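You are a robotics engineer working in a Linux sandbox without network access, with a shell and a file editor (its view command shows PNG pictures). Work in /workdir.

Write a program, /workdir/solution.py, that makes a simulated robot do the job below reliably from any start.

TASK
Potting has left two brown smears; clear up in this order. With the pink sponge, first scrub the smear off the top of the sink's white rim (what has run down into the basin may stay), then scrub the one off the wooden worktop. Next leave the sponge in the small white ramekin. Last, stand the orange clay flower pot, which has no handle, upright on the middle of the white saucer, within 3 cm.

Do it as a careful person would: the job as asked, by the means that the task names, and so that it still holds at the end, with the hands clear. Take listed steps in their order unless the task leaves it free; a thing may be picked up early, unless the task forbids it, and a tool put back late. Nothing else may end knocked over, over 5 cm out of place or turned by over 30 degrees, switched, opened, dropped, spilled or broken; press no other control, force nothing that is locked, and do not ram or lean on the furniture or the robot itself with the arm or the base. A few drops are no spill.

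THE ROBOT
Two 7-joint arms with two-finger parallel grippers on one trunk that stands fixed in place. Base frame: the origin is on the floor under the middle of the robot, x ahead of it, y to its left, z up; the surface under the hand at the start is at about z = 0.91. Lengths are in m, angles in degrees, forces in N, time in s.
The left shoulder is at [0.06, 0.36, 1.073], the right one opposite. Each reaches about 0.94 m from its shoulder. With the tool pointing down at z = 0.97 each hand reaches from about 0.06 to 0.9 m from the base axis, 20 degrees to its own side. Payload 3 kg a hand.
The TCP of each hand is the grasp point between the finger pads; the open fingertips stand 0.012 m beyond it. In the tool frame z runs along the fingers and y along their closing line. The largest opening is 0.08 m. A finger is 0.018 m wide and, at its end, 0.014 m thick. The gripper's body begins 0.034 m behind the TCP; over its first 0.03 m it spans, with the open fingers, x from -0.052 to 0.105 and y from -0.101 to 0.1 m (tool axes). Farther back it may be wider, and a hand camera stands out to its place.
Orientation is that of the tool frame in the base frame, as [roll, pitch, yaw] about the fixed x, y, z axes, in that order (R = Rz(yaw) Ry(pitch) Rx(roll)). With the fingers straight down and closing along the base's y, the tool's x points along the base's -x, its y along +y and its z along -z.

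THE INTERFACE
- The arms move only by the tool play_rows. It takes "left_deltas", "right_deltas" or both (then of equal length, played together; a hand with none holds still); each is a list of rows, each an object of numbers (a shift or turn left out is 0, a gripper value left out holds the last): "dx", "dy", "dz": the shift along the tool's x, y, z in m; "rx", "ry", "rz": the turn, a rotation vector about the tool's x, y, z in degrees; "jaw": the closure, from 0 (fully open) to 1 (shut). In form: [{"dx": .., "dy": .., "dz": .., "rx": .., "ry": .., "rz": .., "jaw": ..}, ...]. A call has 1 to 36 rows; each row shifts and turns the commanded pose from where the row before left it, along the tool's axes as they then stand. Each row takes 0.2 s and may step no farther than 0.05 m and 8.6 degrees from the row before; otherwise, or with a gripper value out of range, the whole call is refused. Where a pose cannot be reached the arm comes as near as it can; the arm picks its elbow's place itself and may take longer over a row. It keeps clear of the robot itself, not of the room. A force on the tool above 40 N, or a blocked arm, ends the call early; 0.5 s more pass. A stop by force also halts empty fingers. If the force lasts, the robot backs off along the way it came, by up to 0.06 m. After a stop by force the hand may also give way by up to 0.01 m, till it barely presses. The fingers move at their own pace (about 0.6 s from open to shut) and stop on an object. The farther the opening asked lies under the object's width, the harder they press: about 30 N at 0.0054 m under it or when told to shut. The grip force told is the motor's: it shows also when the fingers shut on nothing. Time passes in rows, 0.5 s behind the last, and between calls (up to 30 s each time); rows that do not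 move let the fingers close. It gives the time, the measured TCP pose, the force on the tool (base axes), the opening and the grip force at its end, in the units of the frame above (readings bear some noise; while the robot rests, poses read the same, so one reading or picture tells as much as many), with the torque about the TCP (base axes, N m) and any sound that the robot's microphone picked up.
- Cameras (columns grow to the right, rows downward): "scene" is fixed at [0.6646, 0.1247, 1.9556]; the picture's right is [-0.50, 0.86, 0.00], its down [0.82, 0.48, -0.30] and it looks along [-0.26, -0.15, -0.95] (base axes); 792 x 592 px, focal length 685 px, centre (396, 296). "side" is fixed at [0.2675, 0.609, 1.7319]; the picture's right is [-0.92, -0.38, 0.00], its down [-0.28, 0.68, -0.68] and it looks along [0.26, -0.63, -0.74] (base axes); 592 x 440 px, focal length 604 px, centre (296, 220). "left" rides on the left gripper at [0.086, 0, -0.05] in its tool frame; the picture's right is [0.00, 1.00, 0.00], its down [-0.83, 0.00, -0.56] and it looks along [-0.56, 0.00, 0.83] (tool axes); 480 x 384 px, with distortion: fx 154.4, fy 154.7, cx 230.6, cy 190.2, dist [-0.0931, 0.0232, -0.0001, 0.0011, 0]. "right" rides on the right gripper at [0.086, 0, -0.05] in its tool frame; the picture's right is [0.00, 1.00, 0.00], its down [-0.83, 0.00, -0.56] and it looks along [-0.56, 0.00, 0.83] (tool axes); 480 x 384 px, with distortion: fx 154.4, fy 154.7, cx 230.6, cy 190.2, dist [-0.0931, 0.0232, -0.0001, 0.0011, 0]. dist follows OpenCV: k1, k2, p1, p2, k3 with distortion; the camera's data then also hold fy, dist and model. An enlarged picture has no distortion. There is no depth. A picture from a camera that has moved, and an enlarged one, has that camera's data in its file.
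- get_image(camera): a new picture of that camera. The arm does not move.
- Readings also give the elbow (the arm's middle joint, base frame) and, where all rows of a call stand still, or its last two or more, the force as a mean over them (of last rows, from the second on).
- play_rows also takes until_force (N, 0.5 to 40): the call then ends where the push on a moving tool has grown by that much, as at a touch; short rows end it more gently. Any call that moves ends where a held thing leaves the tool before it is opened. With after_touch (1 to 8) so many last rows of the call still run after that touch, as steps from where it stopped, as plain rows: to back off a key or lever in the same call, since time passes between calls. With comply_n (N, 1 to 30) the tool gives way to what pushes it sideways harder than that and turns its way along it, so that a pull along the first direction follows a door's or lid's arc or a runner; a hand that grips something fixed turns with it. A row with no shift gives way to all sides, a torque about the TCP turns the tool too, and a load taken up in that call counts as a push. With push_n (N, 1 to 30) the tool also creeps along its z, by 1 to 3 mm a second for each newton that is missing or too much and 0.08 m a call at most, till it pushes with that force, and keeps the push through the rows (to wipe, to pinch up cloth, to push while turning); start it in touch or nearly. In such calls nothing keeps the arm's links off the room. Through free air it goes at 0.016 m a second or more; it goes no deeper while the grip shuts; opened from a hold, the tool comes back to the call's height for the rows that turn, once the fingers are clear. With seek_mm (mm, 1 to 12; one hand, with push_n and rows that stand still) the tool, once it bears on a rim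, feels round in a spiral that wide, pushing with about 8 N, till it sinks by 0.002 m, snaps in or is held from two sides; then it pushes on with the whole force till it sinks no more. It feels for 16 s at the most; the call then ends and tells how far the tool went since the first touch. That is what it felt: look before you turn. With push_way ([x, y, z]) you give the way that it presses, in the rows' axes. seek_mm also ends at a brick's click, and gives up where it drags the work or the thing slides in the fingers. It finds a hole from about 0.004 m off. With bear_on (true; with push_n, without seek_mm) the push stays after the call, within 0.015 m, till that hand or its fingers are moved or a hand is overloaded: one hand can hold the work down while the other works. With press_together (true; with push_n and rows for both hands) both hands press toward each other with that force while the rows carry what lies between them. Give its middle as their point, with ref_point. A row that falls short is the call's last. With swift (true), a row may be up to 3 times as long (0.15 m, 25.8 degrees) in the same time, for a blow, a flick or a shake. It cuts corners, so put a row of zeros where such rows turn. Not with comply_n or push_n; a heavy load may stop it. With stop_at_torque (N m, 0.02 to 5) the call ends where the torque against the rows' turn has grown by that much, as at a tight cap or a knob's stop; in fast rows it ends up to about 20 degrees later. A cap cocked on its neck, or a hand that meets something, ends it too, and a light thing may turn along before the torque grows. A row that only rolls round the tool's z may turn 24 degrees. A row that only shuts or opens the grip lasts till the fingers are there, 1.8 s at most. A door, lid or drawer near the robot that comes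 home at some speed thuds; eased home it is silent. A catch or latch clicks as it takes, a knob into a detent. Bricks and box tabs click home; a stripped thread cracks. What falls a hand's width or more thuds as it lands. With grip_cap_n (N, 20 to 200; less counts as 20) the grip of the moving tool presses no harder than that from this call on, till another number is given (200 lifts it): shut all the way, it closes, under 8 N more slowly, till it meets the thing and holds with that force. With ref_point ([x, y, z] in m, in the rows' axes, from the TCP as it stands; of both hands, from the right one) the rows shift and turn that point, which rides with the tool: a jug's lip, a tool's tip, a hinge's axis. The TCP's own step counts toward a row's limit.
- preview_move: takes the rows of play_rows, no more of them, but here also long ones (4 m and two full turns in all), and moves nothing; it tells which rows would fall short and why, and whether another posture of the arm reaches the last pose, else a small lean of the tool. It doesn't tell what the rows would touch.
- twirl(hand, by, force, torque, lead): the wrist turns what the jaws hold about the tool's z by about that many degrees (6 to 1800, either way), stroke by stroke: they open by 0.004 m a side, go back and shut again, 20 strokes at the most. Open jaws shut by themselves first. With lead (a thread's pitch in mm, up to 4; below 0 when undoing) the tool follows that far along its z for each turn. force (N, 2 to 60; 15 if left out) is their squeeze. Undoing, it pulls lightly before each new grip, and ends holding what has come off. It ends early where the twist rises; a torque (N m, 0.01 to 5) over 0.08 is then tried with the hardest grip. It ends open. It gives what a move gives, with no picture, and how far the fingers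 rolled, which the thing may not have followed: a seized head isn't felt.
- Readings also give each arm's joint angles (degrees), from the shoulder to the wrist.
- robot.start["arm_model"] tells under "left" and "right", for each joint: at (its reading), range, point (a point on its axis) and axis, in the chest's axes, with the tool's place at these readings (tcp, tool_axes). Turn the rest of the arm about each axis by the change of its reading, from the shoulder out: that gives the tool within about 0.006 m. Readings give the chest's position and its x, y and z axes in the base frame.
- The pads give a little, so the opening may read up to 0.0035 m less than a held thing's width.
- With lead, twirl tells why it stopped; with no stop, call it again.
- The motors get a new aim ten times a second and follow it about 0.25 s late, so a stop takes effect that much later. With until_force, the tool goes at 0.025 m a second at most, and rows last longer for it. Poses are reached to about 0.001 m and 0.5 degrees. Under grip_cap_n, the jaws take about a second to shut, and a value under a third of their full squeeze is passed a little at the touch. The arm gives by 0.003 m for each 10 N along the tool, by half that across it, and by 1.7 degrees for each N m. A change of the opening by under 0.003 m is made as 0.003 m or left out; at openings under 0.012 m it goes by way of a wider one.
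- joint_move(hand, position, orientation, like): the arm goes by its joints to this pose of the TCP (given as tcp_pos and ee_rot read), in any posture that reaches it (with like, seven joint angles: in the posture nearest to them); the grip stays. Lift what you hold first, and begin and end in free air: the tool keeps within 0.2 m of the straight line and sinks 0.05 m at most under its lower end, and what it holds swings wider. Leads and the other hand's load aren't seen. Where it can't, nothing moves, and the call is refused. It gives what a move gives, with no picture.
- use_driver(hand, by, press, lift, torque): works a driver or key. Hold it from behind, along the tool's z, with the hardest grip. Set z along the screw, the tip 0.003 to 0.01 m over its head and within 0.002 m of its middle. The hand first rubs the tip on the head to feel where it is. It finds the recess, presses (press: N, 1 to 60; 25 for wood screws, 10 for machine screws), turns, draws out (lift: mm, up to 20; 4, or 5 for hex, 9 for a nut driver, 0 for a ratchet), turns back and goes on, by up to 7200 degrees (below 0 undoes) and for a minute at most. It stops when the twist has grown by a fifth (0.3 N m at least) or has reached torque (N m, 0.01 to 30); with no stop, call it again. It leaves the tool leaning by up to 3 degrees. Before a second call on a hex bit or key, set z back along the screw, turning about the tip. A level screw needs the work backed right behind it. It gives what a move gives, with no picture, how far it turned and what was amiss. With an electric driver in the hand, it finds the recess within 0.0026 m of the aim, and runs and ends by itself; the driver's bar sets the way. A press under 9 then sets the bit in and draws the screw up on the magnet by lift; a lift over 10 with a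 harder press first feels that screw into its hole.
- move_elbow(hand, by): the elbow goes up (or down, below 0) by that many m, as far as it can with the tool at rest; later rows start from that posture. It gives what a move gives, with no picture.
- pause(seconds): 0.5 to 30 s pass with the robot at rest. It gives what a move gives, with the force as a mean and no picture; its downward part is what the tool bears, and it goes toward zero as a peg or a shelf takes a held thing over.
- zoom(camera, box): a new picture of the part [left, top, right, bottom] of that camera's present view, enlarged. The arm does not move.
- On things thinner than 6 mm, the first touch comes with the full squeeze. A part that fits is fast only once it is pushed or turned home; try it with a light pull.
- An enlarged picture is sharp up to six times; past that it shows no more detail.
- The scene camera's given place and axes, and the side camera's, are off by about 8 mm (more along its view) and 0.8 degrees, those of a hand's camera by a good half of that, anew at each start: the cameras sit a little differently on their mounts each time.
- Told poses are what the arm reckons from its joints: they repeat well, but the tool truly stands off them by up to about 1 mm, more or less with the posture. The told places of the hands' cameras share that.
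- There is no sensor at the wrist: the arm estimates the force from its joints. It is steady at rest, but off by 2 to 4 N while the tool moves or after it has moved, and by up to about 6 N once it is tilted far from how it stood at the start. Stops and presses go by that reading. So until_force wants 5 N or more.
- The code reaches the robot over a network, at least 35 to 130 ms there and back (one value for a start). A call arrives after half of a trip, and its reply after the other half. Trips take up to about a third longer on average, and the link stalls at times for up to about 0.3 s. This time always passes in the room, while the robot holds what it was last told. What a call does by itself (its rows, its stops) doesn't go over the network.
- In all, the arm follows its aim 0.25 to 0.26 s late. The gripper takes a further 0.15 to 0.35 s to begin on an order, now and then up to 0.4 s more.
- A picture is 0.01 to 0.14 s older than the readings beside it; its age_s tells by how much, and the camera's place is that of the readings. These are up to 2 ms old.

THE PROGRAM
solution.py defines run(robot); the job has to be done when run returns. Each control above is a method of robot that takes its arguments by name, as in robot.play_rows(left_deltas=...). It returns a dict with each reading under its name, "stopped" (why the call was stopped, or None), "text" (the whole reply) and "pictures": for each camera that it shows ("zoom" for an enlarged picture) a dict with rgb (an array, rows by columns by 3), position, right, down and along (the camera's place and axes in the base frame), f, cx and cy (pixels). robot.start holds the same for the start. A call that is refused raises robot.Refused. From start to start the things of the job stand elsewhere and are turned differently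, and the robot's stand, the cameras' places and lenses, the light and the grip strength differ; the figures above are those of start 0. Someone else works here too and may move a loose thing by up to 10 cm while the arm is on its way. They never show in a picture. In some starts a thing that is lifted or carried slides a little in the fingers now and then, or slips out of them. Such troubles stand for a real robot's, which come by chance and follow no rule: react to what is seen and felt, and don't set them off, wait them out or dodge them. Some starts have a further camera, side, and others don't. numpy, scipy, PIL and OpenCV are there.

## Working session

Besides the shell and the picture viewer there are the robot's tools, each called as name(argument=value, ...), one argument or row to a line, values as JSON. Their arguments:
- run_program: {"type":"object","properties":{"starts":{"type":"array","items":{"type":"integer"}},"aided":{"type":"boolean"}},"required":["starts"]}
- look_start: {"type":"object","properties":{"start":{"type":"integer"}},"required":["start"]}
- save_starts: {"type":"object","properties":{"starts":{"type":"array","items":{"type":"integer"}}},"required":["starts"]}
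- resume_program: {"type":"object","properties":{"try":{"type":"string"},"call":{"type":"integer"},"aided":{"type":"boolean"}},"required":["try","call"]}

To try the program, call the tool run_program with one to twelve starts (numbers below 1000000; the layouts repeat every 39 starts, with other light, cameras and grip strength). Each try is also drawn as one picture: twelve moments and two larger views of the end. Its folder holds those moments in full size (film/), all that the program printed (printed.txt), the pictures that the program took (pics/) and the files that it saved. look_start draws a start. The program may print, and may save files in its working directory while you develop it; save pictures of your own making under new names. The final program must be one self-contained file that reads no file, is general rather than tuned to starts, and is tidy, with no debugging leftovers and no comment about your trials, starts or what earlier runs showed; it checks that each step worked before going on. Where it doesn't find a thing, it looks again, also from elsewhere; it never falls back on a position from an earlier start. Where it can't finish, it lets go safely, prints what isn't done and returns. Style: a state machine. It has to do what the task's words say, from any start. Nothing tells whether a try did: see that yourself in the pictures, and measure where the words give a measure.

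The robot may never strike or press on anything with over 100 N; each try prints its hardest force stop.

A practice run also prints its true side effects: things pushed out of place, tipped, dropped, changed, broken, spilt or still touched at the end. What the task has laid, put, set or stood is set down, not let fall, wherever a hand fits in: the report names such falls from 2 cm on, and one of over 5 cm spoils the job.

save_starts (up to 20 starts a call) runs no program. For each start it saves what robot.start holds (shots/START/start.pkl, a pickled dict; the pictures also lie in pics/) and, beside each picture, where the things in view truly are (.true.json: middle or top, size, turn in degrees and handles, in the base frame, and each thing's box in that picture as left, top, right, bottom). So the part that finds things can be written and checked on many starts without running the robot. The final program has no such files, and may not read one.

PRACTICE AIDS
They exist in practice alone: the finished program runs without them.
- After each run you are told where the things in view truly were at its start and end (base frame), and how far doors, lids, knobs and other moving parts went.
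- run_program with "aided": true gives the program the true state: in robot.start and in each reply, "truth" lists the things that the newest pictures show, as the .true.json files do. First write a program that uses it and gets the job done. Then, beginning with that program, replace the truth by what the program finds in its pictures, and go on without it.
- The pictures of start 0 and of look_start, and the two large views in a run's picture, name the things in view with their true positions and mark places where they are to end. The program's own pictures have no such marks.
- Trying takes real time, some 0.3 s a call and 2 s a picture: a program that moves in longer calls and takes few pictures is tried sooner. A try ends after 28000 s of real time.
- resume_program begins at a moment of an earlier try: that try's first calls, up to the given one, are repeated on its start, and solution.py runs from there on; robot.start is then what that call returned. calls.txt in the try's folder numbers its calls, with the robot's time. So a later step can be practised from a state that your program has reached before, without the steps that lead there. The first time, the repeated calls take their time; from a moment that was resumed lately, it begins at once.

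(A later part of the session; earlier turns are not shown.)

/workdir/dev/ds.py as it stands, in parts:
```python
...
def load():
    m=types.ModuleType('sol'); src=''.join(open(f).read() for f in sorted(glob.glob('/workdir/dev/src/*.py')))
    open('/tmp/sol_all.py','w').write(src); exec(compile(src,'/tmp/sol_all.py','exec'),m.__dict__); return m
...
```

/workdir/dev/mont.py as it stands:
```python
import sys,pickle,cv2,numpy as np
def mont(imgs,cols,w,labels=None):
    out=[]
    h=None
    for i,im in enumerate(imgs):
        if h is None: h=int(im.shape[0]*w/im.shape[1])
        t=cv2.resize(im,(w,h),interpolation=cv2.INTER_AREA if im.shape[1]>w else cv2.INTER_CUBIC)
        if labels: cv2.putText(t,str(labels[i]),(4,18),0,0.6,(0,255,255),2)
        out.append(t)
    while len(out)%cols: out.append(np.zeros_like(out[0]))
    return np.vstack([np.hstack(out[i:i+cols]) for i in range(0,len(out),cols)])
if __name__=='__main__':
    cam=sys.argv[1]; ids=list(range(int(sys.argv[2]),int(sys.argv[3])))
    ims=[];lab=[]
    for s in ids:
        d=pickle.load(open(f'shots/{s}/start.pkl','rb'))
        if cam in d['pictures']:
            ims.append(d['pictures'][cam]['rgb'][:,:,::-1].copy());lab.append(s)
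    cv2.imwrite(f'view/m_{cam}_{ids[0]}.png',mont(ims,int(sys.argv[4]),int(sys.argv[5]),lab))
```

```bash
cd /workdir && cat dev/src/g_job.py
```

```text
# ---------------------------------------------------------------- the job

class State(Enum):
    CLEAR_THE_WAY = auto()
    SURVEY = auto()
    TAKE_SPONGE = auto()
    LAY_SPONGE_DOWN = auto()
    TOPPLE_SPONGE = auto()
    SCRUB_RIM = auto()
    SCRUB_WORKTOP = auto()
    LEAVE_SPONGE = auto()
    PRESS_SPONGE_IN = auto()
    CHECK_SPONGE = auto()
    TAKE_POT = auto()
    STAND_POT = auto()
    CHECK_POT = auto()
    RECOVER = auto()
    FINISH = auto()


class Step(Enum):
    RIM = "scrub the smear off the sink's rim"
    WORKTOP = "scrub the smear off the worktop"
    SPONGE = "leave the sponge in the ramekin"
    POT = "stand the flower pot on the saucer"


# What the hand holds: points on it in the tool frame, and the pixels that it covers in the picture.
Load = namedtuple("Load", "colour points pixels")

LEFT_REST = pose((0.32, 0.45), 1.30, 0)
RIGHT_REST = pose((0.40, -0.20), 1.22, 0)
SURVEY_POSES = np.array([pose((0.40, -0.22), 1.21, 0), pose((0.62, -0.08), 1.21, 0), pose((0.64, -0.04), 1.19, -90),
                         pose((0.48, -0.10), 1.19, -90), pose((0.38, 0.0), 1.19, -90), pose((0.38, 0.0), 1.19, 0)])

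SPONGE_GRIP_HEIGHT = 0.026  # of the TCP over what the flat sponge lies on
SPONGE_HANG = 0.029  # from the TCP down to the held sponge's underside
SPONGE_SQUEEZED = 0.024
SCRUB_HEIGHT = 0.022
LIP = WORKTOP + RAMEKIN.height
PRESSED_IN = LIP - 0.006
PRESS_OFFSET = 0.014
POT_LEANS = (22, 30)
POT_WALL = 0.0425  # radius of the middle of the wall
POT_GRIP_DEPTH = 0.011
POT_OPENING = 0.036
MOST_VISITS = 8


class Job:
    """The state machine. Each state is a method of its name that returns the next state."""

    def __init__(self, robot):
        self.robot = robot
        self.arm = Arm(robot, "right")
        self.visits = Counter()
        self.done, self.doubted = set(), set()
        self.room = self.mount = self.wood = None
        self.sponge = self.rim_smear = self.worktop_smear = self.to_scrub = None
        self.load = self.load_width = None
        self.grip_fit_for_work = False
        self.stance = self.high_end = self.pot_hold = None

    def run(self):
        state = State.CLEAR_THE_WAY
        while state is not State.FINISH:
            self.visits[state] += 1
            if self.visits[state] > MOST_VISITS * (3 if state is State.RECOVER else 1):
                print(f"giving up at {state.name}")
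                break
            print(state.name)
            try:
                state = getattr(self, state.name.lower())()
            except (Setback, self.robot.Refused) as trouble:
                print(f"  setback: {trouble}")
                state = State.RECOVER
        self.finish()

    def next_state(self):
        """The state that the job's first open step calls for."""
        step = next((step for step in Step if step not in self.done | self.doubted), None)
        if self.to_scrub is None:
            return State.SURVEY
        if step is None:
            return State.FINISH
        if step is Step.POT:
            return State.STAND_POT if self.load else State.TAKE_POT
        if not self.load:
            left_there = step is Step.SPONGE and self.stance and distance(self.sponge.centre, self.room.things[RAMEKIN]) < RAMEKIN.radius
            return State.CHECK_SPONGE if left_there else State.TAKE_SPONGE
        if not self.grip_fit_for_work:
            return State.LAY_SPONGE_DOWN
        return {Step.RIM: State.SCRUB_RIM, Step.WORKTOP: State.SCRUB_WORKTOP, Step.SPONGE: State.LEAVE_SPONGE}[step]

    # ------------------------------------------------------------ looking

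    def picture(self):
        return View(self.robot.get_image(camera="right")["pictures"]["right"], self.arm.opening)

    def look(self):
        """A new view, in which the load is checked and things that have been moved are followed."""
        view = self.picture().interpret(self.mount, self.wood)
        if self.load:
            self.check_load(view)
        for kind, centre in self.room.things.items():
            depth = view.position[2] - WORKTOP - kind.height
            if kind not in self.carried() and distance(centre, view.position) < 2.2 * depth:
                found = self.room.sight(kind, [view], centre)
                if found is not None and distance(found, centre) > 0.01:
                    print(f"  the {kind.name} has moved")
                    self.room.things[kind] = found
        return view

    def check_load(self, view):
        """Note if the load has slid in the fingers; raise a setback if it has left them."""
        pixels = largest_patch(view.colours[self.load.colour])
        overlap = np.sum(pixels & self.load.pixels) / np.sum(pixels | self.load.pixels)
        self.dbg = overlap
        if self.load.colour == "pink":
            gone = overlap < 0.3 or not self.arm.presses
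        else:
            gone = overlap < 0.3 or self.arm.opening < 0.001
            self.room.things[POT] = self.arm.to_base(self.load.points).mean(axis=0)[:2]
        if gone:
            self.load = None
            raise Setback("the load has slipped out")
        if overlap < 0.87:
            self.grip_fit_for_work = False

    def view_from_above(self, target, height, unlike=()):
        """Bring the camera over a point, or as nearly as the arm reaches, at a yaw unlike the given ones, and look."""
        options = []
        for yaw, lean, short in itertools.product(yaws_like(self.room.yaw, 30), (0, 15, 30), (0.02, 0.06, 0.10, 0.14)):
            option = pose(target, WORKTOP, yaw, lean)
            option[:3] -= tool_axes(option) @ (CAMERA[0] - short, 0, height - WORKTOP)
            options.append(option)
        options = np.array(options)
        lift = np.maximum(self.room.lowest(options, self.body(), self.room.heights(self.carried()), 0.02) - options[:, 2], 0)
        options[:, 2] += lift
        cameras = options[:, :3] + tool_axes(options) @ CAMERA
        cost = (3 * lift + 20 * overreach(options) + distance(cameras, target) + 0.002 * options[:, 4]
                + 0.0004 * np.abs(options[:, 3] - self.arm.pose[3]) + 0.0004 * np.abs(options[:, 3] + 60))
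        for yaw in unlike:
            cost += 0.3 * (np.abs(options[:, 3] - yaw) < 50)
        self.travel(options[np.argmin(cost)])
        return self.look()

    def locate(self, kind, view=None):
        """Where a round thing is now: from the given view if that shows it, else from ever higher ones."""
        yaws = []
        for height in (None, WORKTOP + kind.height + 0.07, 1.13, 1.2):
            if height:
                view = self.view_from_above(self.room.things[kind], height, yaws)
                yaws.append(self.arm.pose[3])
            found = view and self.room.sight(kind, [view], self.room.things[kind] if len(yaws) < 3 else None)
            if found is not None:
                self.room.things[kind] = found
                return found
        raise NotFound(kind.name)

    def locate_sponge(self):
        """Where the sponge lies now; unless it is plainly flat on the worktop, two views have to agree."""
        views, yaws = [], []
        in_basin = self.room.place(self.room.measure(self.sponge.centre)[0], 0.1)
        for target, height in ((None, 1.04), (None, 1.08), (in_basin, 1.12), (None, 1.2), (in_basin, 1.2)):
            views.append(self.view_from_above(self.sponge.centre if target is None else target, height, yaws[-1:]))
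            yaws.append(self.arm.pose[3])
            alone = fit_sponge(views[-1:], self.room.floors_near)
            if alone is None:
                views.pop()
                continue
            self.sponge = fit_sponge(views[-2:], self.room.floors_near) or alone
            if len(views) > 1 or lies_flat(self.sponge):
                return self.sponge
        raise NotFound("sponge")

    # ------------------------------------------------------------ moving

    def carried(self):
        return (POT,) if self.load and self.load.colour == "clay" else ()

    def body(self):
        hand = hand_points(self.arm.opening)
        return np.concatenate([hand, self.load.points]) if self.load else hand

    def move(self, waypoints, step):
        """Move through the waypoints; a stop or a miss is a setback."""
        stopped = self.arm.move(waypoints, step)
        if self.load and self.load.colour == "pink":
            self.sponge = self.sponge._replace(centre=self.arm.pose[:3])
        if stopped:
            raise Setback(stopped)
        if np.linalg.norm((self.arm.pose - waypoints[-1])[:3]) > 0.012:
            raise Setback("the hand did not get to its place")

    def travel(self, goal):
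        """Go to the goal, or to just as far above it as keeps everything clear."""
        if self.load:
            self.move(self.room.route(self.arm.pose, goal, self.body(), 0.015, True, self.carried()), 0.025)
        else:
            path = self.room.route(self.arm.pose, goal, self.body(), 0.024, False)
            self.move([*path[:-1:2], path[-1]], 0.045)

    def lower_to(self, goal):
        """Line up over the goal, then go straight down."""
        self.move([pose(goal, self.arm.pose[2], *goal[3:]), raised(goal, min(0.01, self.arm.pose[2] - goal[2]))], 0.012)
        self.move([goal], 0.004)

    def rise(self, by):
        self.move([raised(self.arm.pose, by)], 0.01)

    def set_down(self, surface):
        """Lower the load till it rests on the surface, and let go of it."""
        gap = self.arm.to_base(self.load.points)[:, 2].min() - surface
        if self.carried():
            resting = raised(self.arm.pose, -gap)
            self.arm.move([raised(resting, min(gap, 0.02))], 0.008)
            for _ in range(3):
                self.arm.move([raised(resting, -0.008)], 0.0015, until_force=5)
                if self.arm.pose[2] < resting[2] + 0.005:
                    break
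            self.room.things[POT] = self.arm.to_base(self.load.points).mean(axis=0)[:2]
            opening = POT_OPENING
        else:
            self.arm.move([raised(self.arm.pose, -gap - 0.002)], 0.006)
            opening = min(self.load_width + 0.016, FULL_OPENING)
        self.load = None
        self.arm.set_opening(opening, rows=4)
        self.rise(0.04)

    # ------------------------------------------------------------ states: getting ready

    def clear_the_way(self):
        left = Arm(self.robot, "left")
        left.move([pose(left.pose[:2] - (0.05, 0), LEFT_REST[2], *left.pose[3:]), LEFT_REST], 0.045)
        self.arm.move([pose(self.arm.pose, max(self.arm.pose[2], 1.25), *self.arm.pose[3:])], 0.045)
        return State.SURVEY

    def survey(self):
        """Look over the worktop from all round; each further try looks from other places."""
        tries = self.visits[State.SURVEY] - 1
        views = []
        for stop in SURVEY_POSES + [*(0.04 * min(tries, 1) * heading(135 * tries)), 0.01 * tries, 0, 0]:
            self.move([stop], 0.045)
            views.append(self.picture())
        self.wood = wood_tint(views)
        self.mount = calibrate([view.interpret(np.zeros(6), self.wood) for view in views])
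        room = Room([view.interpret(self.mount, self.wood) for view in views])
        for kind in (SAUCER, POT, RAMEKIN):
            found = room.sight(kind, views)
            if found is None:
                raise NotFound(kind.name)
            room.things[kind] = found
        self.sponge = fit_sponge(views[-2:], room.floors_near) or fit_sponge(views, room.floors_near)
        if self.sponge is None:
            raise NotFound("sponge")
        self.rim_smear, _ = room.rim_smear(views, room.front, room.back - Room.LEDGE, 0.15)
        self.worktop_smear = room.worktop_smear(views)
        if len(self.rim_smear) < 10 or len(self.worktop_smear) < 30:
            raise NotFound("smear")
        flat = room.grid.distance(self.sponge.centre) < 0.055
        flat[room.grid.index(self.worktop_smear)] = True
        room.carve(views, ndimage.binary_dilation(flat, iterations=4))
        self.room = room
        self.to_scrub = {Step.RIM: self.rim_smear, Step.WORKTOP: self.worktop_smear}
        return self.next_state()

    # ------------------------------------------------------------ states: the sponge

    def plan_sponge_grip(self, sponge):
        """The best grip: its pose, the width to grip, the opening to come with, and whether it is fit for work."""
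        floor = sponge.centre[2] - sponge.size[2] / 2
        z = floor + max(SPONGE_GRIP_HEIGHT, sponge.size[2] - 0.008)
        plans = []
        for turn, width, length in ((0, sponge.size[1], sponge.size[0]), (90, sponge.size[0], sponge.size[1])):
            opening = min(width + (0.012 if lies_flat(sponge) else 0.022), FULL_OPENING)
            options = list(itertools.product(yaws_like(sponge.yaw + turn, 180), (0, -0.15, 0.15, -0.3, 0.3), (0, 15, 30, -15)))
            grips = np.array([pose(sponge.centre[:2] + heading(yaw) * shift * length, z, yaw, lean) for yaw, shift, lean in options])
            clearances = self.room.clearance(grips, hand_points(opening), floor) - overreach(grips)
            for (yaw, shift, lean), grip, clearance in zip(options, grips, clearances):
                for_work = lies_flat(sponge) and not (turn or shift or lean) and clearance > 0.002
                worth = for_work + min(clearance, 0.012) - 0.01 * abs(shift) - 0.0001 * abs(lean) - 0.00003 * abs(yaw + 60)
                plans.append((worth, clearance, grip, width, opening, for_work))
        _, clearance, *plan = max(plans, key=lambda plan: plan[0])
        if clearance < -0.01:
            raise Setback("no room for the fingers round the sponge")
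        return plan

    def take_sponge(self):
        sponge = self.locate_sponge()
        if sponge.size[2] > SPONGE[2] and distance(sponge.centre, self.room.free_spot(sponge.centre, self.keep_off())) < 0.02:
            return State.TOPPLE_SPONGE
        grip, width, opening, for_work = self.plan_sponge_grip(sponge)
        self.arm.set_opening(opening)
        self.travel(raised(grip, 0.03))
        for stage in (raised(grip, 0.03), grip):
            self.lower_to(stage)
            seen = outline(self.look(), "pink")
            gaps = seen and outline_gaps([seen], sponge_points(*sponge[:3]))
            self.dbg = gaps
            if seen is None or len(gaps) and np.median(np.abs(gaps)) > 3 + 2 * sponge.misfit:
                self.rise(0.02)
                raise Setback("the sponge is no longer where it was")
        self.arm.set_opening(SPONGE_SQUEEZED if for_work else 0.75 * width, rows=2)
        lying = sponge_points(*sponge[:3])
        points = self.arm.to_tool(np.concatenate([lying, lying - (0, 0, SPONGE_HANG - SPONGE_GRIP_HEIGHT)]))
        self.rise(0.014)
        pixels = largest_patch(self.look().colours["pink"])
        if not self.arm.presses or pixels.sum() < 1000:
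            raise Setback("the fingers did not get the sponge")
        self.load, self.load_width, self.grip_fit_for_work = Load("pink", points, pixels), width, for_work
        return self.next_state()

    def keep_off(self):
        """The points that the sponge must not be laid on."""
        return np.empty((0, 2)) if Step.WORKTOP in self.done else self.worktop_smear

    def lay_sponge_down(self):
        """Lay the sponge where there is room to take it anew, squarely and by its width."""
        spot = self.room.free_spot(self.arm.pose, self.keep_off())
        across = 0 if self.load_width < SPONGE[0] else 90
        options = np.array([pose(spot, WORKTOP + SPONGE_GRIP_HEIGHT, yaw) for yaw in yaws_like(self.arm.pose[3], 15)])
        regrips = np.array([options + [0, 0, 0, across + flip, 0] for flip in (0, 180)])
        clearance = np.minimum(self.room.clearance(options, hand_points(FULL_OPENING), WORKTOP),
                               self.room.clearance(regrips, hand_points(0.06), WORKTOP).max(axis=0))
        goal = options[np.argmax(np.minimum(clearance, 0.012) - 0.00005 * np.abs(options[:, 3] - self.arm.pose[3]))]
        goal[4] = self.arm.pose[4]
        self.travel(goal)
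        self.look()
        self.set_down(WORKTOP)
        return State.TAKE_SPONGE

    def topple_sponge(self):
        """Push the sponge over by its top where it stands on a narrow face."""
        sponge = self.sponge
        pushes = np.array([[pose(sponge.centre[:2] + heading(yaw) * way, WORKTOP + sponge.size[2], yaw) for way in (-0.03, 0.03)]
                           for yaw in yaws_like(sponge.yaw + 90, 180)])
        pushes = np.concatenate([pushes, pushes[:, ::-1]])
        start, end = pushes[np.argmax(self.room.clearance(pushes, hand_points(0.01), WORKTOP).min(axis=1))]
        self.arm.set_opening(0.012)
        self.travel(raised(start, 0.03))
        self.lower_to(start)
        self.move([end], 0.006)
        self.rise(0.03)
        return State.TAKE_SPONGE

    def scrub(self, state, strokes, surface):
        """Press the sponge on at the first pose and scrub through the others; further tries press harder."""
        strokes = np.array(strokes)
        strokes[:, 2] = surface + SCRUB_HEIGHT - 0.001 * min(self.visits[state] - 1, 3)
        self.travel(raised(strokes[0], 0.02))
        before = dict(self.room.things)
        self.look()
        if not self.grip_fit_for_work or any(self.room.things[kind] is not before[kind] for kind in before):
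            return False
        self.lower_to(strokes[0])
        self.move(strokes[1:], 0.0125)
        self.rise(0.02)
        return True

    def judge_scrubbing(self, state, step, rest, seen):
        """Go on if the smear is seen to be gone, else note what is left of it."""
        if not len(rest) and seen > 0.9:
            self.done.add(step)
        elif self.visits[state] >= MOST_VISITS - 2:
            self.doubted.add(step)
        elif len(rest):
            self.to_scrub[step] = rest
        return self.next_state()

    def scrub_rim(self):
        room, along = self.room, self.to_scrub[Step.RIM]
        middle, half = (along.min() + along.max()) / 2, max(np.ptp(along) / 2 + 0.008, 0.025)
        ways = middle + np.linspace(-half, half, 5)
        lanes = np.array([[pose(room.place(way, RIM_WIDTH / 2 + inward), RIM + SCRUB_HEIGHT, yaw) for way in ways]
                          for yaw in yaws_like(room.yaw - 90, 180) for inward in (0, 0.005, 0.01)])
        clearance = room.clearance(lanes, self.body(), RIM).min(axis=1)
        lane = lanes[np.argmax(np.minimum(clearance, 0.006))]
        if not self.scrub(State.SCRUB_RIM, [lane[2], *[lane[0], lane[-1]] * 5, lane[1]], RIM):
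            return self.next_state()
        start, end = self.rim_smear.min() - 0.035, self.rim_smear.max() + 0.035
        self.travel(pose(room.place((start + end) / 2, -0.05), RIM + 0.055, room.yaw - 90))
        return self.judge_scrubbing(State.SCRUB_RIM, Step.RIM, *room.rim_smear([self.look()], start, end, 0.06))

    def scrub_worktop(self):
        room, points = self.room, self.to_scrub[Step.WORKTOP]
        plans = []
        for yaw in yaws_like(room.yaw, 15):
            axes = heading([yaw, yaw + 90])
            low, high = (points @ axes.T).min(axis=0), (points @ axes.T).max(axis=0)
            middle, half = (low + high) / 2, np.maximum((high - low) / 2 + (-0.012, 0.004), (0, 0.02))
            lanes = np.linspace(-half[0], half[0], int(2 * half[0] / 0.03 + 0.8) + 1) if half[0] > 0.003 else [0]
            strokes = np.array([pose((middle + (lane, way * half[1])) @ axes, WORKTOP + SCRUB_HEIGHT, yaw)
                                for lane in lanes for way in (0, -1, 1, -1, 1, -1, 1, -1, 1, 0)])
            clearance = room.clearance(strokes, self.body(), WORKTOP).min()
            overhang = max(room.front + 0.025 - room.measure(strokes)[0].min(), 0)
            plans.append((min(clearance, 0.012) - overhang - 0.00003 * abs(yaw - self.arm.pose[3]), strokes))
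        if not self.scrub(State.SCRUB_WORKTOP, max(plans, key=lambda plan: plan[0])[1], WORKTOP):
            return self.next_state()
        view = self.view_from_above(self.worktop_smear.mean(axis=0), WORKTOP + 0.07)
        rest, seen = room.worktop_rest([view], self.worktop_smear)
        if len(rest) or seen < 0.99:
            other = self.view_from_above(self.worktop_smear.mean(axis=0), WORKTOP + 0.09, [self.arm.pose[3]])
            rest, seen = room.worktop_rest([view, other], self.worktop_smear)
        return self.judge_scrubbing(State.SCRUB_WORKTOP, Step.WORKTOP, rest, seen)

    def ramekin_stance(self):
        """The yaw and lean that leave the hand the most room with its fingers in the ramekin."""
        options = np.array([[pose(self.room.things[RAMEKIN] + way * heading(yaw), PRESSED_IN, yaw, lean) for way in (0, PRESS_OFFSET)]
                            for yaw in yaws_like(self.room.yaw, 15) for lean in (0, 8, 16)])
        clearance = self.room.clearance(options, hand_points(0.06), WORKTOP, without=[RAMEKIN]).min(axis=1)
        yaw, lean = options[:, 0, 3:].T
        best = np.argmax(np.minimum(clearance, 0.012) - 2 * overreach(options[:, 1]) - 0.001 * lean - 0.00003 * np.abs(yaw + 75))
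        return yaw[best], lean[best]

    def leave_sponge(self):
        """Lower the sponge into the ramekin's mouth and open there: inside, the fingers have no room to open.

        The sponge is longer than the ramekin is wide. Set a little forward, it stays up at its far end.
        """
        self.stance, self.high_end = self.ramekin_stance(), 1
        release = LIP + FINGERTIP + 0.002
        ahead = 0.003 * heading(self.stance[0])
        self.travel(pose(self.room.things[RAMEKIN] + ahead, release + 0.03, *self.stance))
        for z in (release + 0.018, release):
            spot = self.locate(RAMEKIN, self.look()) + ahead
            if not self.grip_fit_for_work or distance(spot, self.arm.pose) > 0.008:
                return self.next_state()
            self.lower_to(pose(spot, z, *self.stance))
        view = self.picture().interpret(self.mount, self.wood)
        found = self.room.sight(RAMEKIN, [view], self.room.things[RAMEKIN])
        if found is not None and distance(found, self.arm.pose) > 0.02:
            self.room.things[RAMEKIN] = found
            return State.LEAVE_SPONGE
        self.load = None
        self.arm.set_opening(0.06, rows=5)
        self.move([raised(self.arm.pose, 0.031)], 0.005)
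        return State.PRESS_SPONGE_IN

    def press_sponge_in(self):
        """Press the sponge's high end down into the ramekin with the shut fingertips."""
        self.arm.set_opening(0.0)
        aside = self.high_end * PRESS_OFFSET * heading(self.stance[0])
        self.travel(pose(self.room.things[RAMEKIN] + aside, LIP + 0.045, *self.stance))
        spot = self.locate(RAMEKIN, self.look()) + aside
        if distance(spot, self.arm.pose) < 0.008:
            self.lower_to(pose(spot, LIP + 0.025, *self.stance))
            self.move([pose(spot, PRESSED_IN, *self.stance)], 0.003)
            self.move([pose(spot, LIP + 0.045, *self.stance)], 0.008)
        return State.CHECK_SPONGE

    def check_sponge(self):
        """See from above that the sponge lies in the ramekin, and whether an end of it stands out."""
        view = self.view_from_above(self.room.things[RAMEKIN], LIP + 0.07)
        centre = self.locate(RAMEKIN, view)
        seen = outline(view, "pink")
        if seen is None or distance(view.on_plane(seen.slopes, LIP).mean(axis=0), centre) > 0.02:
            return State.TAKE_SPONGE
        edge = view.on_plane(seen.slopes, LIP) - centre
        farthest = edge[np.argmax(np.linalg.norm(edge, axis=1))]
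        self.dbg = np.linalg.norm(farthest)
        if np.linalg.norm(farthest) > RAMEKIN.radius and self.visits[State.PRESS_SPONGE_IN] < 3:
            self.high_end = np.sign(farthest @ heading(self.stance[0]))
            return State.PRESS_SPONGE_IN
        self.done.add(Step.SPONGE)
        return self.next_state()

    # ------------------------------------------------------------ states: the pot

    def pot_grips(self, centre, side, lean):
        """Poses that pinch the wall on one side of a pot standing at `centre`, and how much room each leaves."""
        z = self.room.base(POT, centre) + POT.height - POT_GRIP_DEPTH
        grips = np.array([pose(centre + side * POT_WALL * heading(yaw + 90), z, yaw, lean) for yaw in yaws_like(0, 10)])
        clearance = self.room.clearance(grips, hand_points(POT_OPENING), WORKTOP, without=[POT])
        return grips, (np.minimum(clearance, 0.018) - 3 * overreach(grips) - 0.2 * overreach(grips, spare=0.04)
                       - 0.00002 * np.abs(grips[:, 3] - 20))

    def take_pot(self):
        self.arm.set_opening(POT_OPENING)
        centre = self.locate(POT)
        if distance(centre, self.room.things[SAUCER]) < 0.015:
            return State.CHECK_POT
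        plans = []
        for side, lean in itertools.product((1, -1), POT_LEANS):
            grips, worth = self.pot_grips(centre, side, lean)
            there, worth_there = self.pot_grips(self.room.things[SAUCER], side, lean)
            worth -= 0.00003 * np.abs(grips[:, 3] - there[np.argmax(worth_there), 3])
            plans.append((worth.max() + worth_there.max() + 0.002 * side - 0.0001 * lean, (side, lean), grips[np.argmax(worth)]))
        _, self.pot_hold, grip = max(plans, key=lambda plan: plan[0])
        self.travel(raised(grip, 0.05))
        foot = at_height(centre, self.room.base(POT, centre))
        for stage in (raised(grip, 0.032), grip):
            self.lower_to(stage)
            seen = fit_pot(self.look(), foot, np.zeros(2))
            self.dbg = seen and (seen.foot - foot, seen[1:])
            if seen is None or distance(seen.foot, foot) > 0.01 or seen.misfit > 2.5:
                self.rise(0.04)
                raise Setback("the pot is no longer where it was")
        self.arm.set_opening(0.0, rows=3)
        self.load = Load("clay", self.arm.to_tool(pot_points(foot, np.zeros(2))), None)
        self.rise(0.014)
        if not 0.001 < self.arm.opening < 0.012:
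            self.load = None
            raise Setback("the fingers did not get the pot's wall")
        self.note_hang(self.picture().interpret(self.mount, self.wood))
        return State.STAND_POT

    def hanging_pot(self):
        """The held pot as it was last seen to hang."""
        foot, _, lip = self.arm.to_base(self.load.points).reshape(3, -1, 3).mean(axis=1)
        return Pot(foot, np.cross((0, 0, 1), lip - foot)[:2] / POT.height, 0.0)

    def note_hang(self, view):
        """Take note of how the pot hangs in the fingers."""
        pot = self.hanging_pot()
        pot = fit_pot(view, pot.foot, pot.tilt) or pot
        self.dbg = (self.arm.to_tool(pot.foot), np.degrees(pot.tilt), pot.misfit)
        self.load = Load("clay", self.arm.to_tool(pot_points(pot.foot, pot.tilt)), largest_patch(view.colours["clay"]))
        self.grip_fit_for_work = True

    def stand_pot(self):
        saucer = self.room.things[SAUCER]
        grips, worth = self.pot_grips(saucer, *self.pot_hold)
        self.travel(grips[np.argmax(worth - 0.00003 * np.abs(grips[:, 3] - self.arm.pose[3]))])
        for gap in (0.012, 0.008):
            view = self.look()
            if not self.grip_fit_for_work:
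                self.note_hang(view)
            centre, foot = self.locate(SAUCER, view), self.hanging_pot().foot
            if distance(centre, saucer) > 0.012 or distance(centre, foot) > 0.03:
                return State.STAND_POT
            lowest = self.arm.to_base(self.load.points)[:, 2].min()
            self.lower_to(self.arm.pose + [*(centre - foot[:2]), WORKTOP + FLOOR_THICKNESS + gap - lowest, 0, 0])
        if distance(self.locate(SAUCER, self.look()), self.hanging_pot().foot) > 0.012:
            return State.STAND_POT
        self.set_down(WORKTOP + FLOOR_THICKNESS)
        return State.CHECK_POT

    def check_pot(self):
        view = self.view_from_above(self.room.things[SAUCER], WORKTOP + 0.2)
        off = distance(self.locate(SAUCER, view), self.locate(POT, view))
        print(f"  the pot stands {1000 * off:.0f} mm off the saucer's middle")
        if off < 0.016:
            self.done.add(Step.POT)
        return self.next_state()

    # ------------------------------------------------------------ states: trouble and the end

    def recover(self):
        """Take stock after a setback: what is still in the hand, and what is still to do."""
        if self.load:
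            self.look()
        elif self.room:
            self.arm.move([raised(self.arm.pose, 0.02)], 0.01)
        return self.next_state()

    def finish(self):
        """Put down whatever is held, take the hand clear, and tell what is not done."""
        try:
            if self.load:
                self.travel(pose(self.room.free_spot(self.arm.pose, np.empty((0, 2))), WORKTOP, *self.arm.pose[3:]))
                self.set_down(WORKTOP)
            if self.room:
                self.travel(RIGHT_REST)
        except (Setback, self.robot.Refused) as trouble:
            print(f"  setback: {trouble}")
            if self.load:
                self.set_down(float(self.room.floors_near(self.arm.pose).max()))
            self.arm.move([pose(self.arm.pose, RIGHT_REST[2], *self.arm.pose[3:])], 0.02)
        for step in Step:
            print(("done: " if step in self.done else "NOT DONE: ") + step.value)


def lies_flat(sponge):
    """Whether the sponge lies on the worktop on its broad face."""
    return abs(sponge.centre[2] - WORKTOP - SPONGE[2] / 2) < 0.002 and sponge.misfit < 1.8


def run(robot):
    Job(robot).run()
```

```bash
cd /workdir && ls runs | tail -30 && cat dev/hook.py dev/lg.sh dev/build.sh dev/t11.py dev/v.py
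```

```text
011_start0
011_start20
011_start34
011_start5
012_start1
012_start11
012_start15
012_start16
012_start4
012_start6
012_start7
012_start9
013_start1
013_start15
013_start16
013_start4
013_start6
013_start7
014_start0
014_start20
014_start34
014_start5
015_start13
015_start14
015_start24
015_start26
015_start30
015_start34
015_start5
015_start8


# ---- dev hook (not part of the final file)
import builtins, pickle, traceback, time as _t
np.set_printoptions(precision=4, suppress=True, linewidth=200)
_LOG = open('log.txt', 'w')
_J = [None]; _N = [0]; _T = {}
def _log(*a):
    builtins.print(*a, file=_LOG, flush=True)
def print(*a):
    j = _J[0]; _log('%6.1f' % j.arm.reply['clock'], *a)
def _short(v):
    if isinstance(v, np.ndarray) and v.size > 8: return 'arr%s med|.|=%.3f max=%.3f' % (v.shape, np.median(np.abs(v)), v.max())
    return str(v).replace('\n', ' ').replace('array', '')
def _setattr(self, k, v):
    if k == 'dbg':
        fr = traceback.extract_stack()[-2]; _log('         dbg', fr.name, _short(v))
        if isinstance(v, np.ndarray) and v.ndim == 2: np.save('map%03d_%s.npy' % (_N[0], fr.name), v.astype(np.float32))
    object.__setattr__(self, k, v)
Job.__setattr__ = _setattr; Room.__setattr__ = _setattr
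def _picture(self):
    r = self.robot.get_image(camera='right'); _N[0] += 1
    s = ''
    for t in r.get('truth') or []:
        n = t['name']
        if n in ('pink sponge', 'ramekin', 'flower pot', 'saucer'):
            c = np.array(t['centre'])
            if n not in _T or np.linalg.norm(c - _T[n]) > .0025: s += ' %s%s%s' % (n[-6:], t['centre'], ' tilt %s' % t['tilt'] if t.get('tilt') else '')
            _T[n] = c
    pickle.dump(dict(pic=r['pictures']['right'], read=dict(self.arm.reply, pictures=None, truth=r.get('truth')), mount=self.mount, wood=self.wood), open('v%03d.pkl' % _N[0], 'wb'))
    _log('       pic', _N[0], np.round(self.arm.pose, 3).tolist(), 'op', self.arm.opening, 'gf', self.arm.read('grip_force'), 'F', self.arm.read('force'), 'elb', np.round(self.arm.read('elbow'), 2), s)
    return View(r['pictures']['right'], self.arm.opening)
Job.picture = _picture
_sight = Room.sight
def _sight2(self, kind, views, near=None):
    f = _sight(self, kind, views, near)
    _log('         sight', kind.name, None if f is None else (np.round(f, 4).tolist(), 'err', np.round((f - _T[kind.name][:2]) * 1000, 1).tolist() if kind.name in _T else ''))
    return f
Room.sight = _sight2
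_fs = fit_sponge
def fit_sponge(views, floors):
    f = _fs(views, floors); _log('         sponge', f and (np.round(f.centre, 4).tolist(), round(float(f.yaw), 1), f.size[2], round(float(f.misfit), 2))); return f
_play = Arm.play
def _play2(self, rows, **o):
    s = _play(self, rows, **o)
    if s: _log('         STOP', s, self.pose, self.read('force'), self.opening, self.read('grip_force'))
    return s
Arm.play = _play2
def run(robot):
    _J[0] = Job(robot); t = _t.process_time()
    try: _J[0].run()
    except Exception:
        _log(traceback.format_exc()); builtins.print(traceback.format_exc()[-600:])
    j = _J[0]
    builtins.print('done', sorted(s.name for s in j.done), 'visits', {k.name: v for k, v in j.visits.items() if v > 1}, 'cpu %.0f' % (_t.process_time() - t))
#!/bin/bash
# usage: lg.sh run_dir [from-pattern]   compact log
sed -n "/${2:-.}/,\$p" $1/log.txt | grep -v "^ *sight saucer\|^ *sight flower\|sponge (\[\|dbg take_sponge\|dbg sight" | sed 's/ elb \[[^]]*\]//; s/; the commanded pose is now the measured one//; s/^ *//; s/  */ /g' | cut -c1-190
#!/bin/bash
cd /workdir
if [ "$1" = final ]; then cat dev/src/*.py > solution.py; else cat dev/src/*.py dev/hook.py > solution.py; fi
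python3 -m py_compile solution.py && wc -l solution.py
import sys,glob,pickle,numpy as np,types,os
S=types.ModuleType('S'); exec(''.join(open(f).read() for f in sorted(glob.glob('/workdir/dev/src/*.py'))),S.__dict__)
def view(f):
    d=pickle.load(open(f,'rb'))
    if d['mount'] is None: return None,None
    return S.View(d['pic'],d['read']['right_opening']).interpret(d['mount'],d['wood']), d['read']
if __name__=='__main__':
  rng=np.random.default_rng(0)
  for d in sorted(glob.glob('/workdir/runs/01[12]_*')):
    out=[]
    for f in sorted(glob.glob(d+'/v*.pkl')):
        v,r=view(f)
        if v is None: continue
        T={t['name']:np.array(t['centre']) for t in r['truth']}
        if 'ramekin' not in T or T['ramekin'][2]>.934 or S.distance(T['ramekin'],r['right_tcp_pos'])>.01 or r['right_tcp_pos'][2]<.965: continue
        c,sh=S.fit_round([v],S.RAMEKIN,T['ramekin'][:2])
        wrong=[]
        for k in range(12):
            n=T['ramekin'][:2]+S.heading(k*30)*rng.uniform(.012,.06); c2,s2=S.fit_round([v],S.RAMEKIN,n)
            wrong.append(s2*(S.distance(c2,n)<.004))
        out.append('z%d %.2f e%.1f w%.2f'%(r['right_tcp_pos'][2]*1000-900,sh,S.distance(c,T['ramekin'])*1000,max(wrong)))
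    print(d[-7:],' | '.join(out[:5]))
import sys,cv2,glob
sys.path.insert(0,'dev')
from mont import mont
# usage: v.py cols width files...
fs=sys.argv[3:]
ims=[]
for f in fs:
    if f.endswith('.pkl'):
        import pickle
        ims.append(pickle.load(open(f,'rb'))['pic']['rgb'][:,:,::-1].copy())
    else: ims.append(cv2.imread(f))
cv2.imwrite('view/v.png',mont(ims,int(sys.argv[1]),int(sys.argv[2]),[f.split('/')[-1][:-4] for f in fs]))
```

```bash
cd /workdir && dev/lg.sh runs/015_start5 | cut -c1-220 | head -90
```

```text
0.0 CLEAR_THE_WAY
3.7 SURVEY
pic 1 [0.399, -0.22, 1.21, 0.0, 0.1] op 0.08 gf 0.1 F [-0.7 0.1 -0.6] sponge[0.38, -0.02, 0.923] amekin[0.507, -0.011, 0.933] er pot[0.396, -0.203, 0.95] saucer[0.672, -0.099, 0.92]
pic 2 [0.62, -0.08, 1.21, 0.0, -0.1] op 0.08 gf 0.1 F [-1.2 -2.3 1.1] 
pic 3 [0.641, -0.04, 1.19, -90.0, -0.2] op 0.08 gf 0.1 F [-1.5 -0.8 0.8] 
pic 4 [0.48, -0.101, 1.192, -89.901, -0.3] op 0.08 gf 0.1 F [-0.4 -0.8 0. ] 
pic 5 [0.38, -0.0, 1.189, -90.201, 0.6] op 0.08 gf 0.1 F [ 0.2 -1. 0.8] 
pic 6 [0.38, 0.0, 1.19, 0.3, -0.2] op 0.08 gf 0.1 F [-1.1 -0.2 0.9] 
sight ramekin ([0.5074, -0.0106], 'err', [0.4, 0.4])
dbg rim_smear arr(479, 23) med|.|=0.004 max=0.379
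18.9 TAKE_SPONGE
pic 7 [0.438, -0.053, 1.041, -30.001, -0.1] op 0.08 gf 0.0 F [-0.3 -1.6 1.7] 
sight ramekin ([0.5088, -0.0101], 'err', [1.8, 0.9])
pic 8 [0.381, -0.019, 0.966, -89.8, 0.0] op 0.058 gf 0.1 F [-0.8 0.8 0. ] 
pic 9 [0.381, -0.02, 0.936, -90.1, -0.0] op 0.058 gf 0.0 F [-2.1 -0.9 0.1] 
pic 10 [0.381, -0.019, 0.95, -90.1, -0.1] op 0.025 gf 5.2 F [-0.8 -1.5 0. ] sponge[0.381, -0.02, 0.934]
37.7 SCRUB_RIM
pic 11 [0.33, 0.064, 0.972, -89.699, 0.3] op 0.025 gf 4.5 F [-1.6 -1.5 0.5] sponge[0.33, 0.063, 0.955]
dbg check_load 0.9811785400175902
pic 12 [0.331, -0.001, 0.985, -90.2, 0.0] op 0.025 gf 4.5 F [-0.5 -0.6 -0.2] sponge[0.331, -0.001, 0.968]
dbg check_load 0.9753539590980598
dbg rim_smear arr(136, 23) med|.|=0.012 max=0.032
61.9 SCRUB_WORKTOP
pic 13 [0.284, -0.12, 0.951, -44.7, 0.1] op 0.025 gf 4.4 F [-1.1 -1.1 -0.9] sponge[0.284, -0.12, 0.934]
dbg check_load 0.9773598049460118
pic 14 [0.313, -0.143, 0.98, -30.4, -0.2] op 0.025 gf 5.1 F [-0.6 -0.7 0.3] sponge[0.313, -0.143, 0.963]
dbg check_load 0.9681929395316323
dbg worktop_rest arr(138, 144) med|.|=0.009 max=0.070
pic 15 [0.347, -0.097, 1.0, 29.9, -0.0] op 0.025 gf 4.9 F [-1.2 -0.8 0.4] sponge[0.348, -0.096, 0.983]
dbg check_load 0.8802184252245905
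dbg worktop_rest arr(138, 144) med|.|=0.014 max=0.122
95.7 SCRUB_WORKTOP
pic 16 [0.342, -0.202, 1.033, 30.3, -0.1] op 0.025 gf 4.2 F [-0.6 -1.3 0.4] sponge[0.343, -0.202, 1.016]
dbg check_load 0.881445106980007
STOP stopped in row 7 (right hand): the force on the tool passed its limit at 49 N (the readings are from after the stop) [ 0.3442 -0.2034 1.0056 29.7768 0.7008] [-2.5 -2.3 7.1] 0.0257 6.4
101.3 setback: stopped in row 7 (right hand): the force on the tool passed its limit at 49 N (the readings are from after the stop)
101.3 RECOVER
pic 17 [0.344, -0.203, 1.006, 29.777, 0.701] op 0.0257 gf 6.4 F [-2.5 -2.3 7.1] sponge[0.345, -0.203, 0.996]
dbg check_load 0.7539034522274746
101.3 LAY_SPONGE_DOWN
pic 18 [0.295, -0.266, 1.024, 74.806, 0.9] op 0.025 gf 4.3 F [-0.8 -0.9 0.4] sponge[0.296, -0.265, 1.006]
dbg check_load 0.9462440903519523
112.8 TAKE_SPONGE
pic 19 [0.353, -0.233, 1.04, 29.9, -0.1] op 0.0617 gf 0.0 F [-2. -2.4 0.3] sponge[0.295, -0.265, 0.924]
115.5 setback: no room for the fingers round the sponge
115.5 RECOVER
116.7 TAKE_SPONGE
pic 20 [0.351, -0.232, 1.04, 30.1, -0.1] op 0.0617 gf 0.1 F [ 0.1 -0.6 0.1] 
117.9 setback: no room for the fingers round the sponge
117.9 RECOVER
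119.1 TAKE_SPONGE
pic 21 [0.352, -0.232, 1.04, 30.1, -0.0] op 0.0617 gf 0.1 F [-0.6 -0.9 0.1] 
pic 22 [0.29, -0.284, 0.966, -105.051, 29.701] op 0.0578 gf 0.1 F [-0.7 -0.7 -0.1] 
pic 23 [0.289, -0.284, 0.935, -105.05, 30.1] op 0.0578 gf 0.0 F [-1. -1.3 0.3] 
STOP stopped in row 2 (right hand): the held thing left the tool [ 0.2892 -0.2842 0.9494 -105.5 30. ] [-1.7 -2.3 -0.1] 0.0345 2.7
pic 24 [0.289, -0.284, 0.95, -105.55, 30.1] op 0.0345 gf 2.7 F [-1.2 -2.3 0.1] sponge[0.295, -0.264, 0.936]
138.6 LAY_SPONGE_DOWN
pic 25 [0.295, -0.269, 0.988, -105.498, 30.6] op 0.0345 gf 3.0 F [-2.7 -1.4 0.4] sponge[0.301, -0.25, 0.974]
dbg check_load 0.9833010648596321
146.5 TAKE_SPONGE
pic 26 [0.308, -0.293, 1.04, -59.799, 0.2] op 0.0622 gf 0.0 F [-2.1 -0.4 -0.1] sponge[0.3, -0.25, 0.924]
149.9 setback: no room for the fingers round the sponge
149.9 RECOVER
151.1 TAKE_SPONGE
pic 27 [0.315, -0.271, 1.04, -59.9, 0.1] op 0.0622 gf 0.0 F [-1.6 -0.5 1.2] 
sight ramekin None
152.3 setback: no room for the fingers round the sponge
152.3 RECOVER
153.5 TAKE_SPONGE
pic 28 [0.314, -0.272, 1.04, -60.4, 0.0] op 0.0622 gf 0.1 F [-0.9 -1.4 0.5] 
sight ramekin None
154.7 setback: no room for the fingers round the sponge
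154.7 RECOVER
156.0 TAKE_SPONGE
pic 29 [0.315, -0.272, 1.039, -59.901, -0.1] op 0.0622 gf 0.1 F [0. 0.1 0.4] 
sight ramekin None
157.2 setback: no room for the fingers round the sponge
157.2 RECOVER
158.4 giving up at TAKE_SPONGE
161.4 done: scrub the smear off the sink's rim
161.4 NOT DONE: scrub the smear off the worktop
161.4 NOT DONE: leave the sponge in the ramekin
161.4 NOT DONE: stand the flower pot on the saucer
```

```bash
cd /workdir && cat > dev/t15.py <<'E'
import sys,numpy as np,cv2
fs=sys.argv[1:]
ims=[]
for f in fs:
    m=np.load(f); im=cv2.applyColorMap(np.clip((m+.05)/.25*255,0,255).astype(np.uint8),cv2.COLORMAP_JET)
    s=400/max(im.shape[:2]); im=cv2.resize(im,None,fx=s,fy=s,interpolation=cv2.INTER_NEAREST)[::-1,::-1]
    c=np.zeros((400,400,3),np.uint8); c[:im.shape[0],:im.shape[1]]=im; ims.append(c)
cv2.imwrite('view/m.png',np.hstack(ims))
E
ls runs/015_start5/map*; python3 dev/t15.py runs/015_start5/map014* runs/015_start5/map015*; python3 dev/v.py 3 480 runs/015_start5/v013.pkl runs/015_start5/v014.pkl runs/015_start5/v015.pkl
```

```text
runs/015_start5/map006_rim_smear.npy
runs/015_start5/map012_rim_smear.npy
runs/015_start5/map014_worktop_rest.npy
runs/015_start5/map015_worktop_rest.npy
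```

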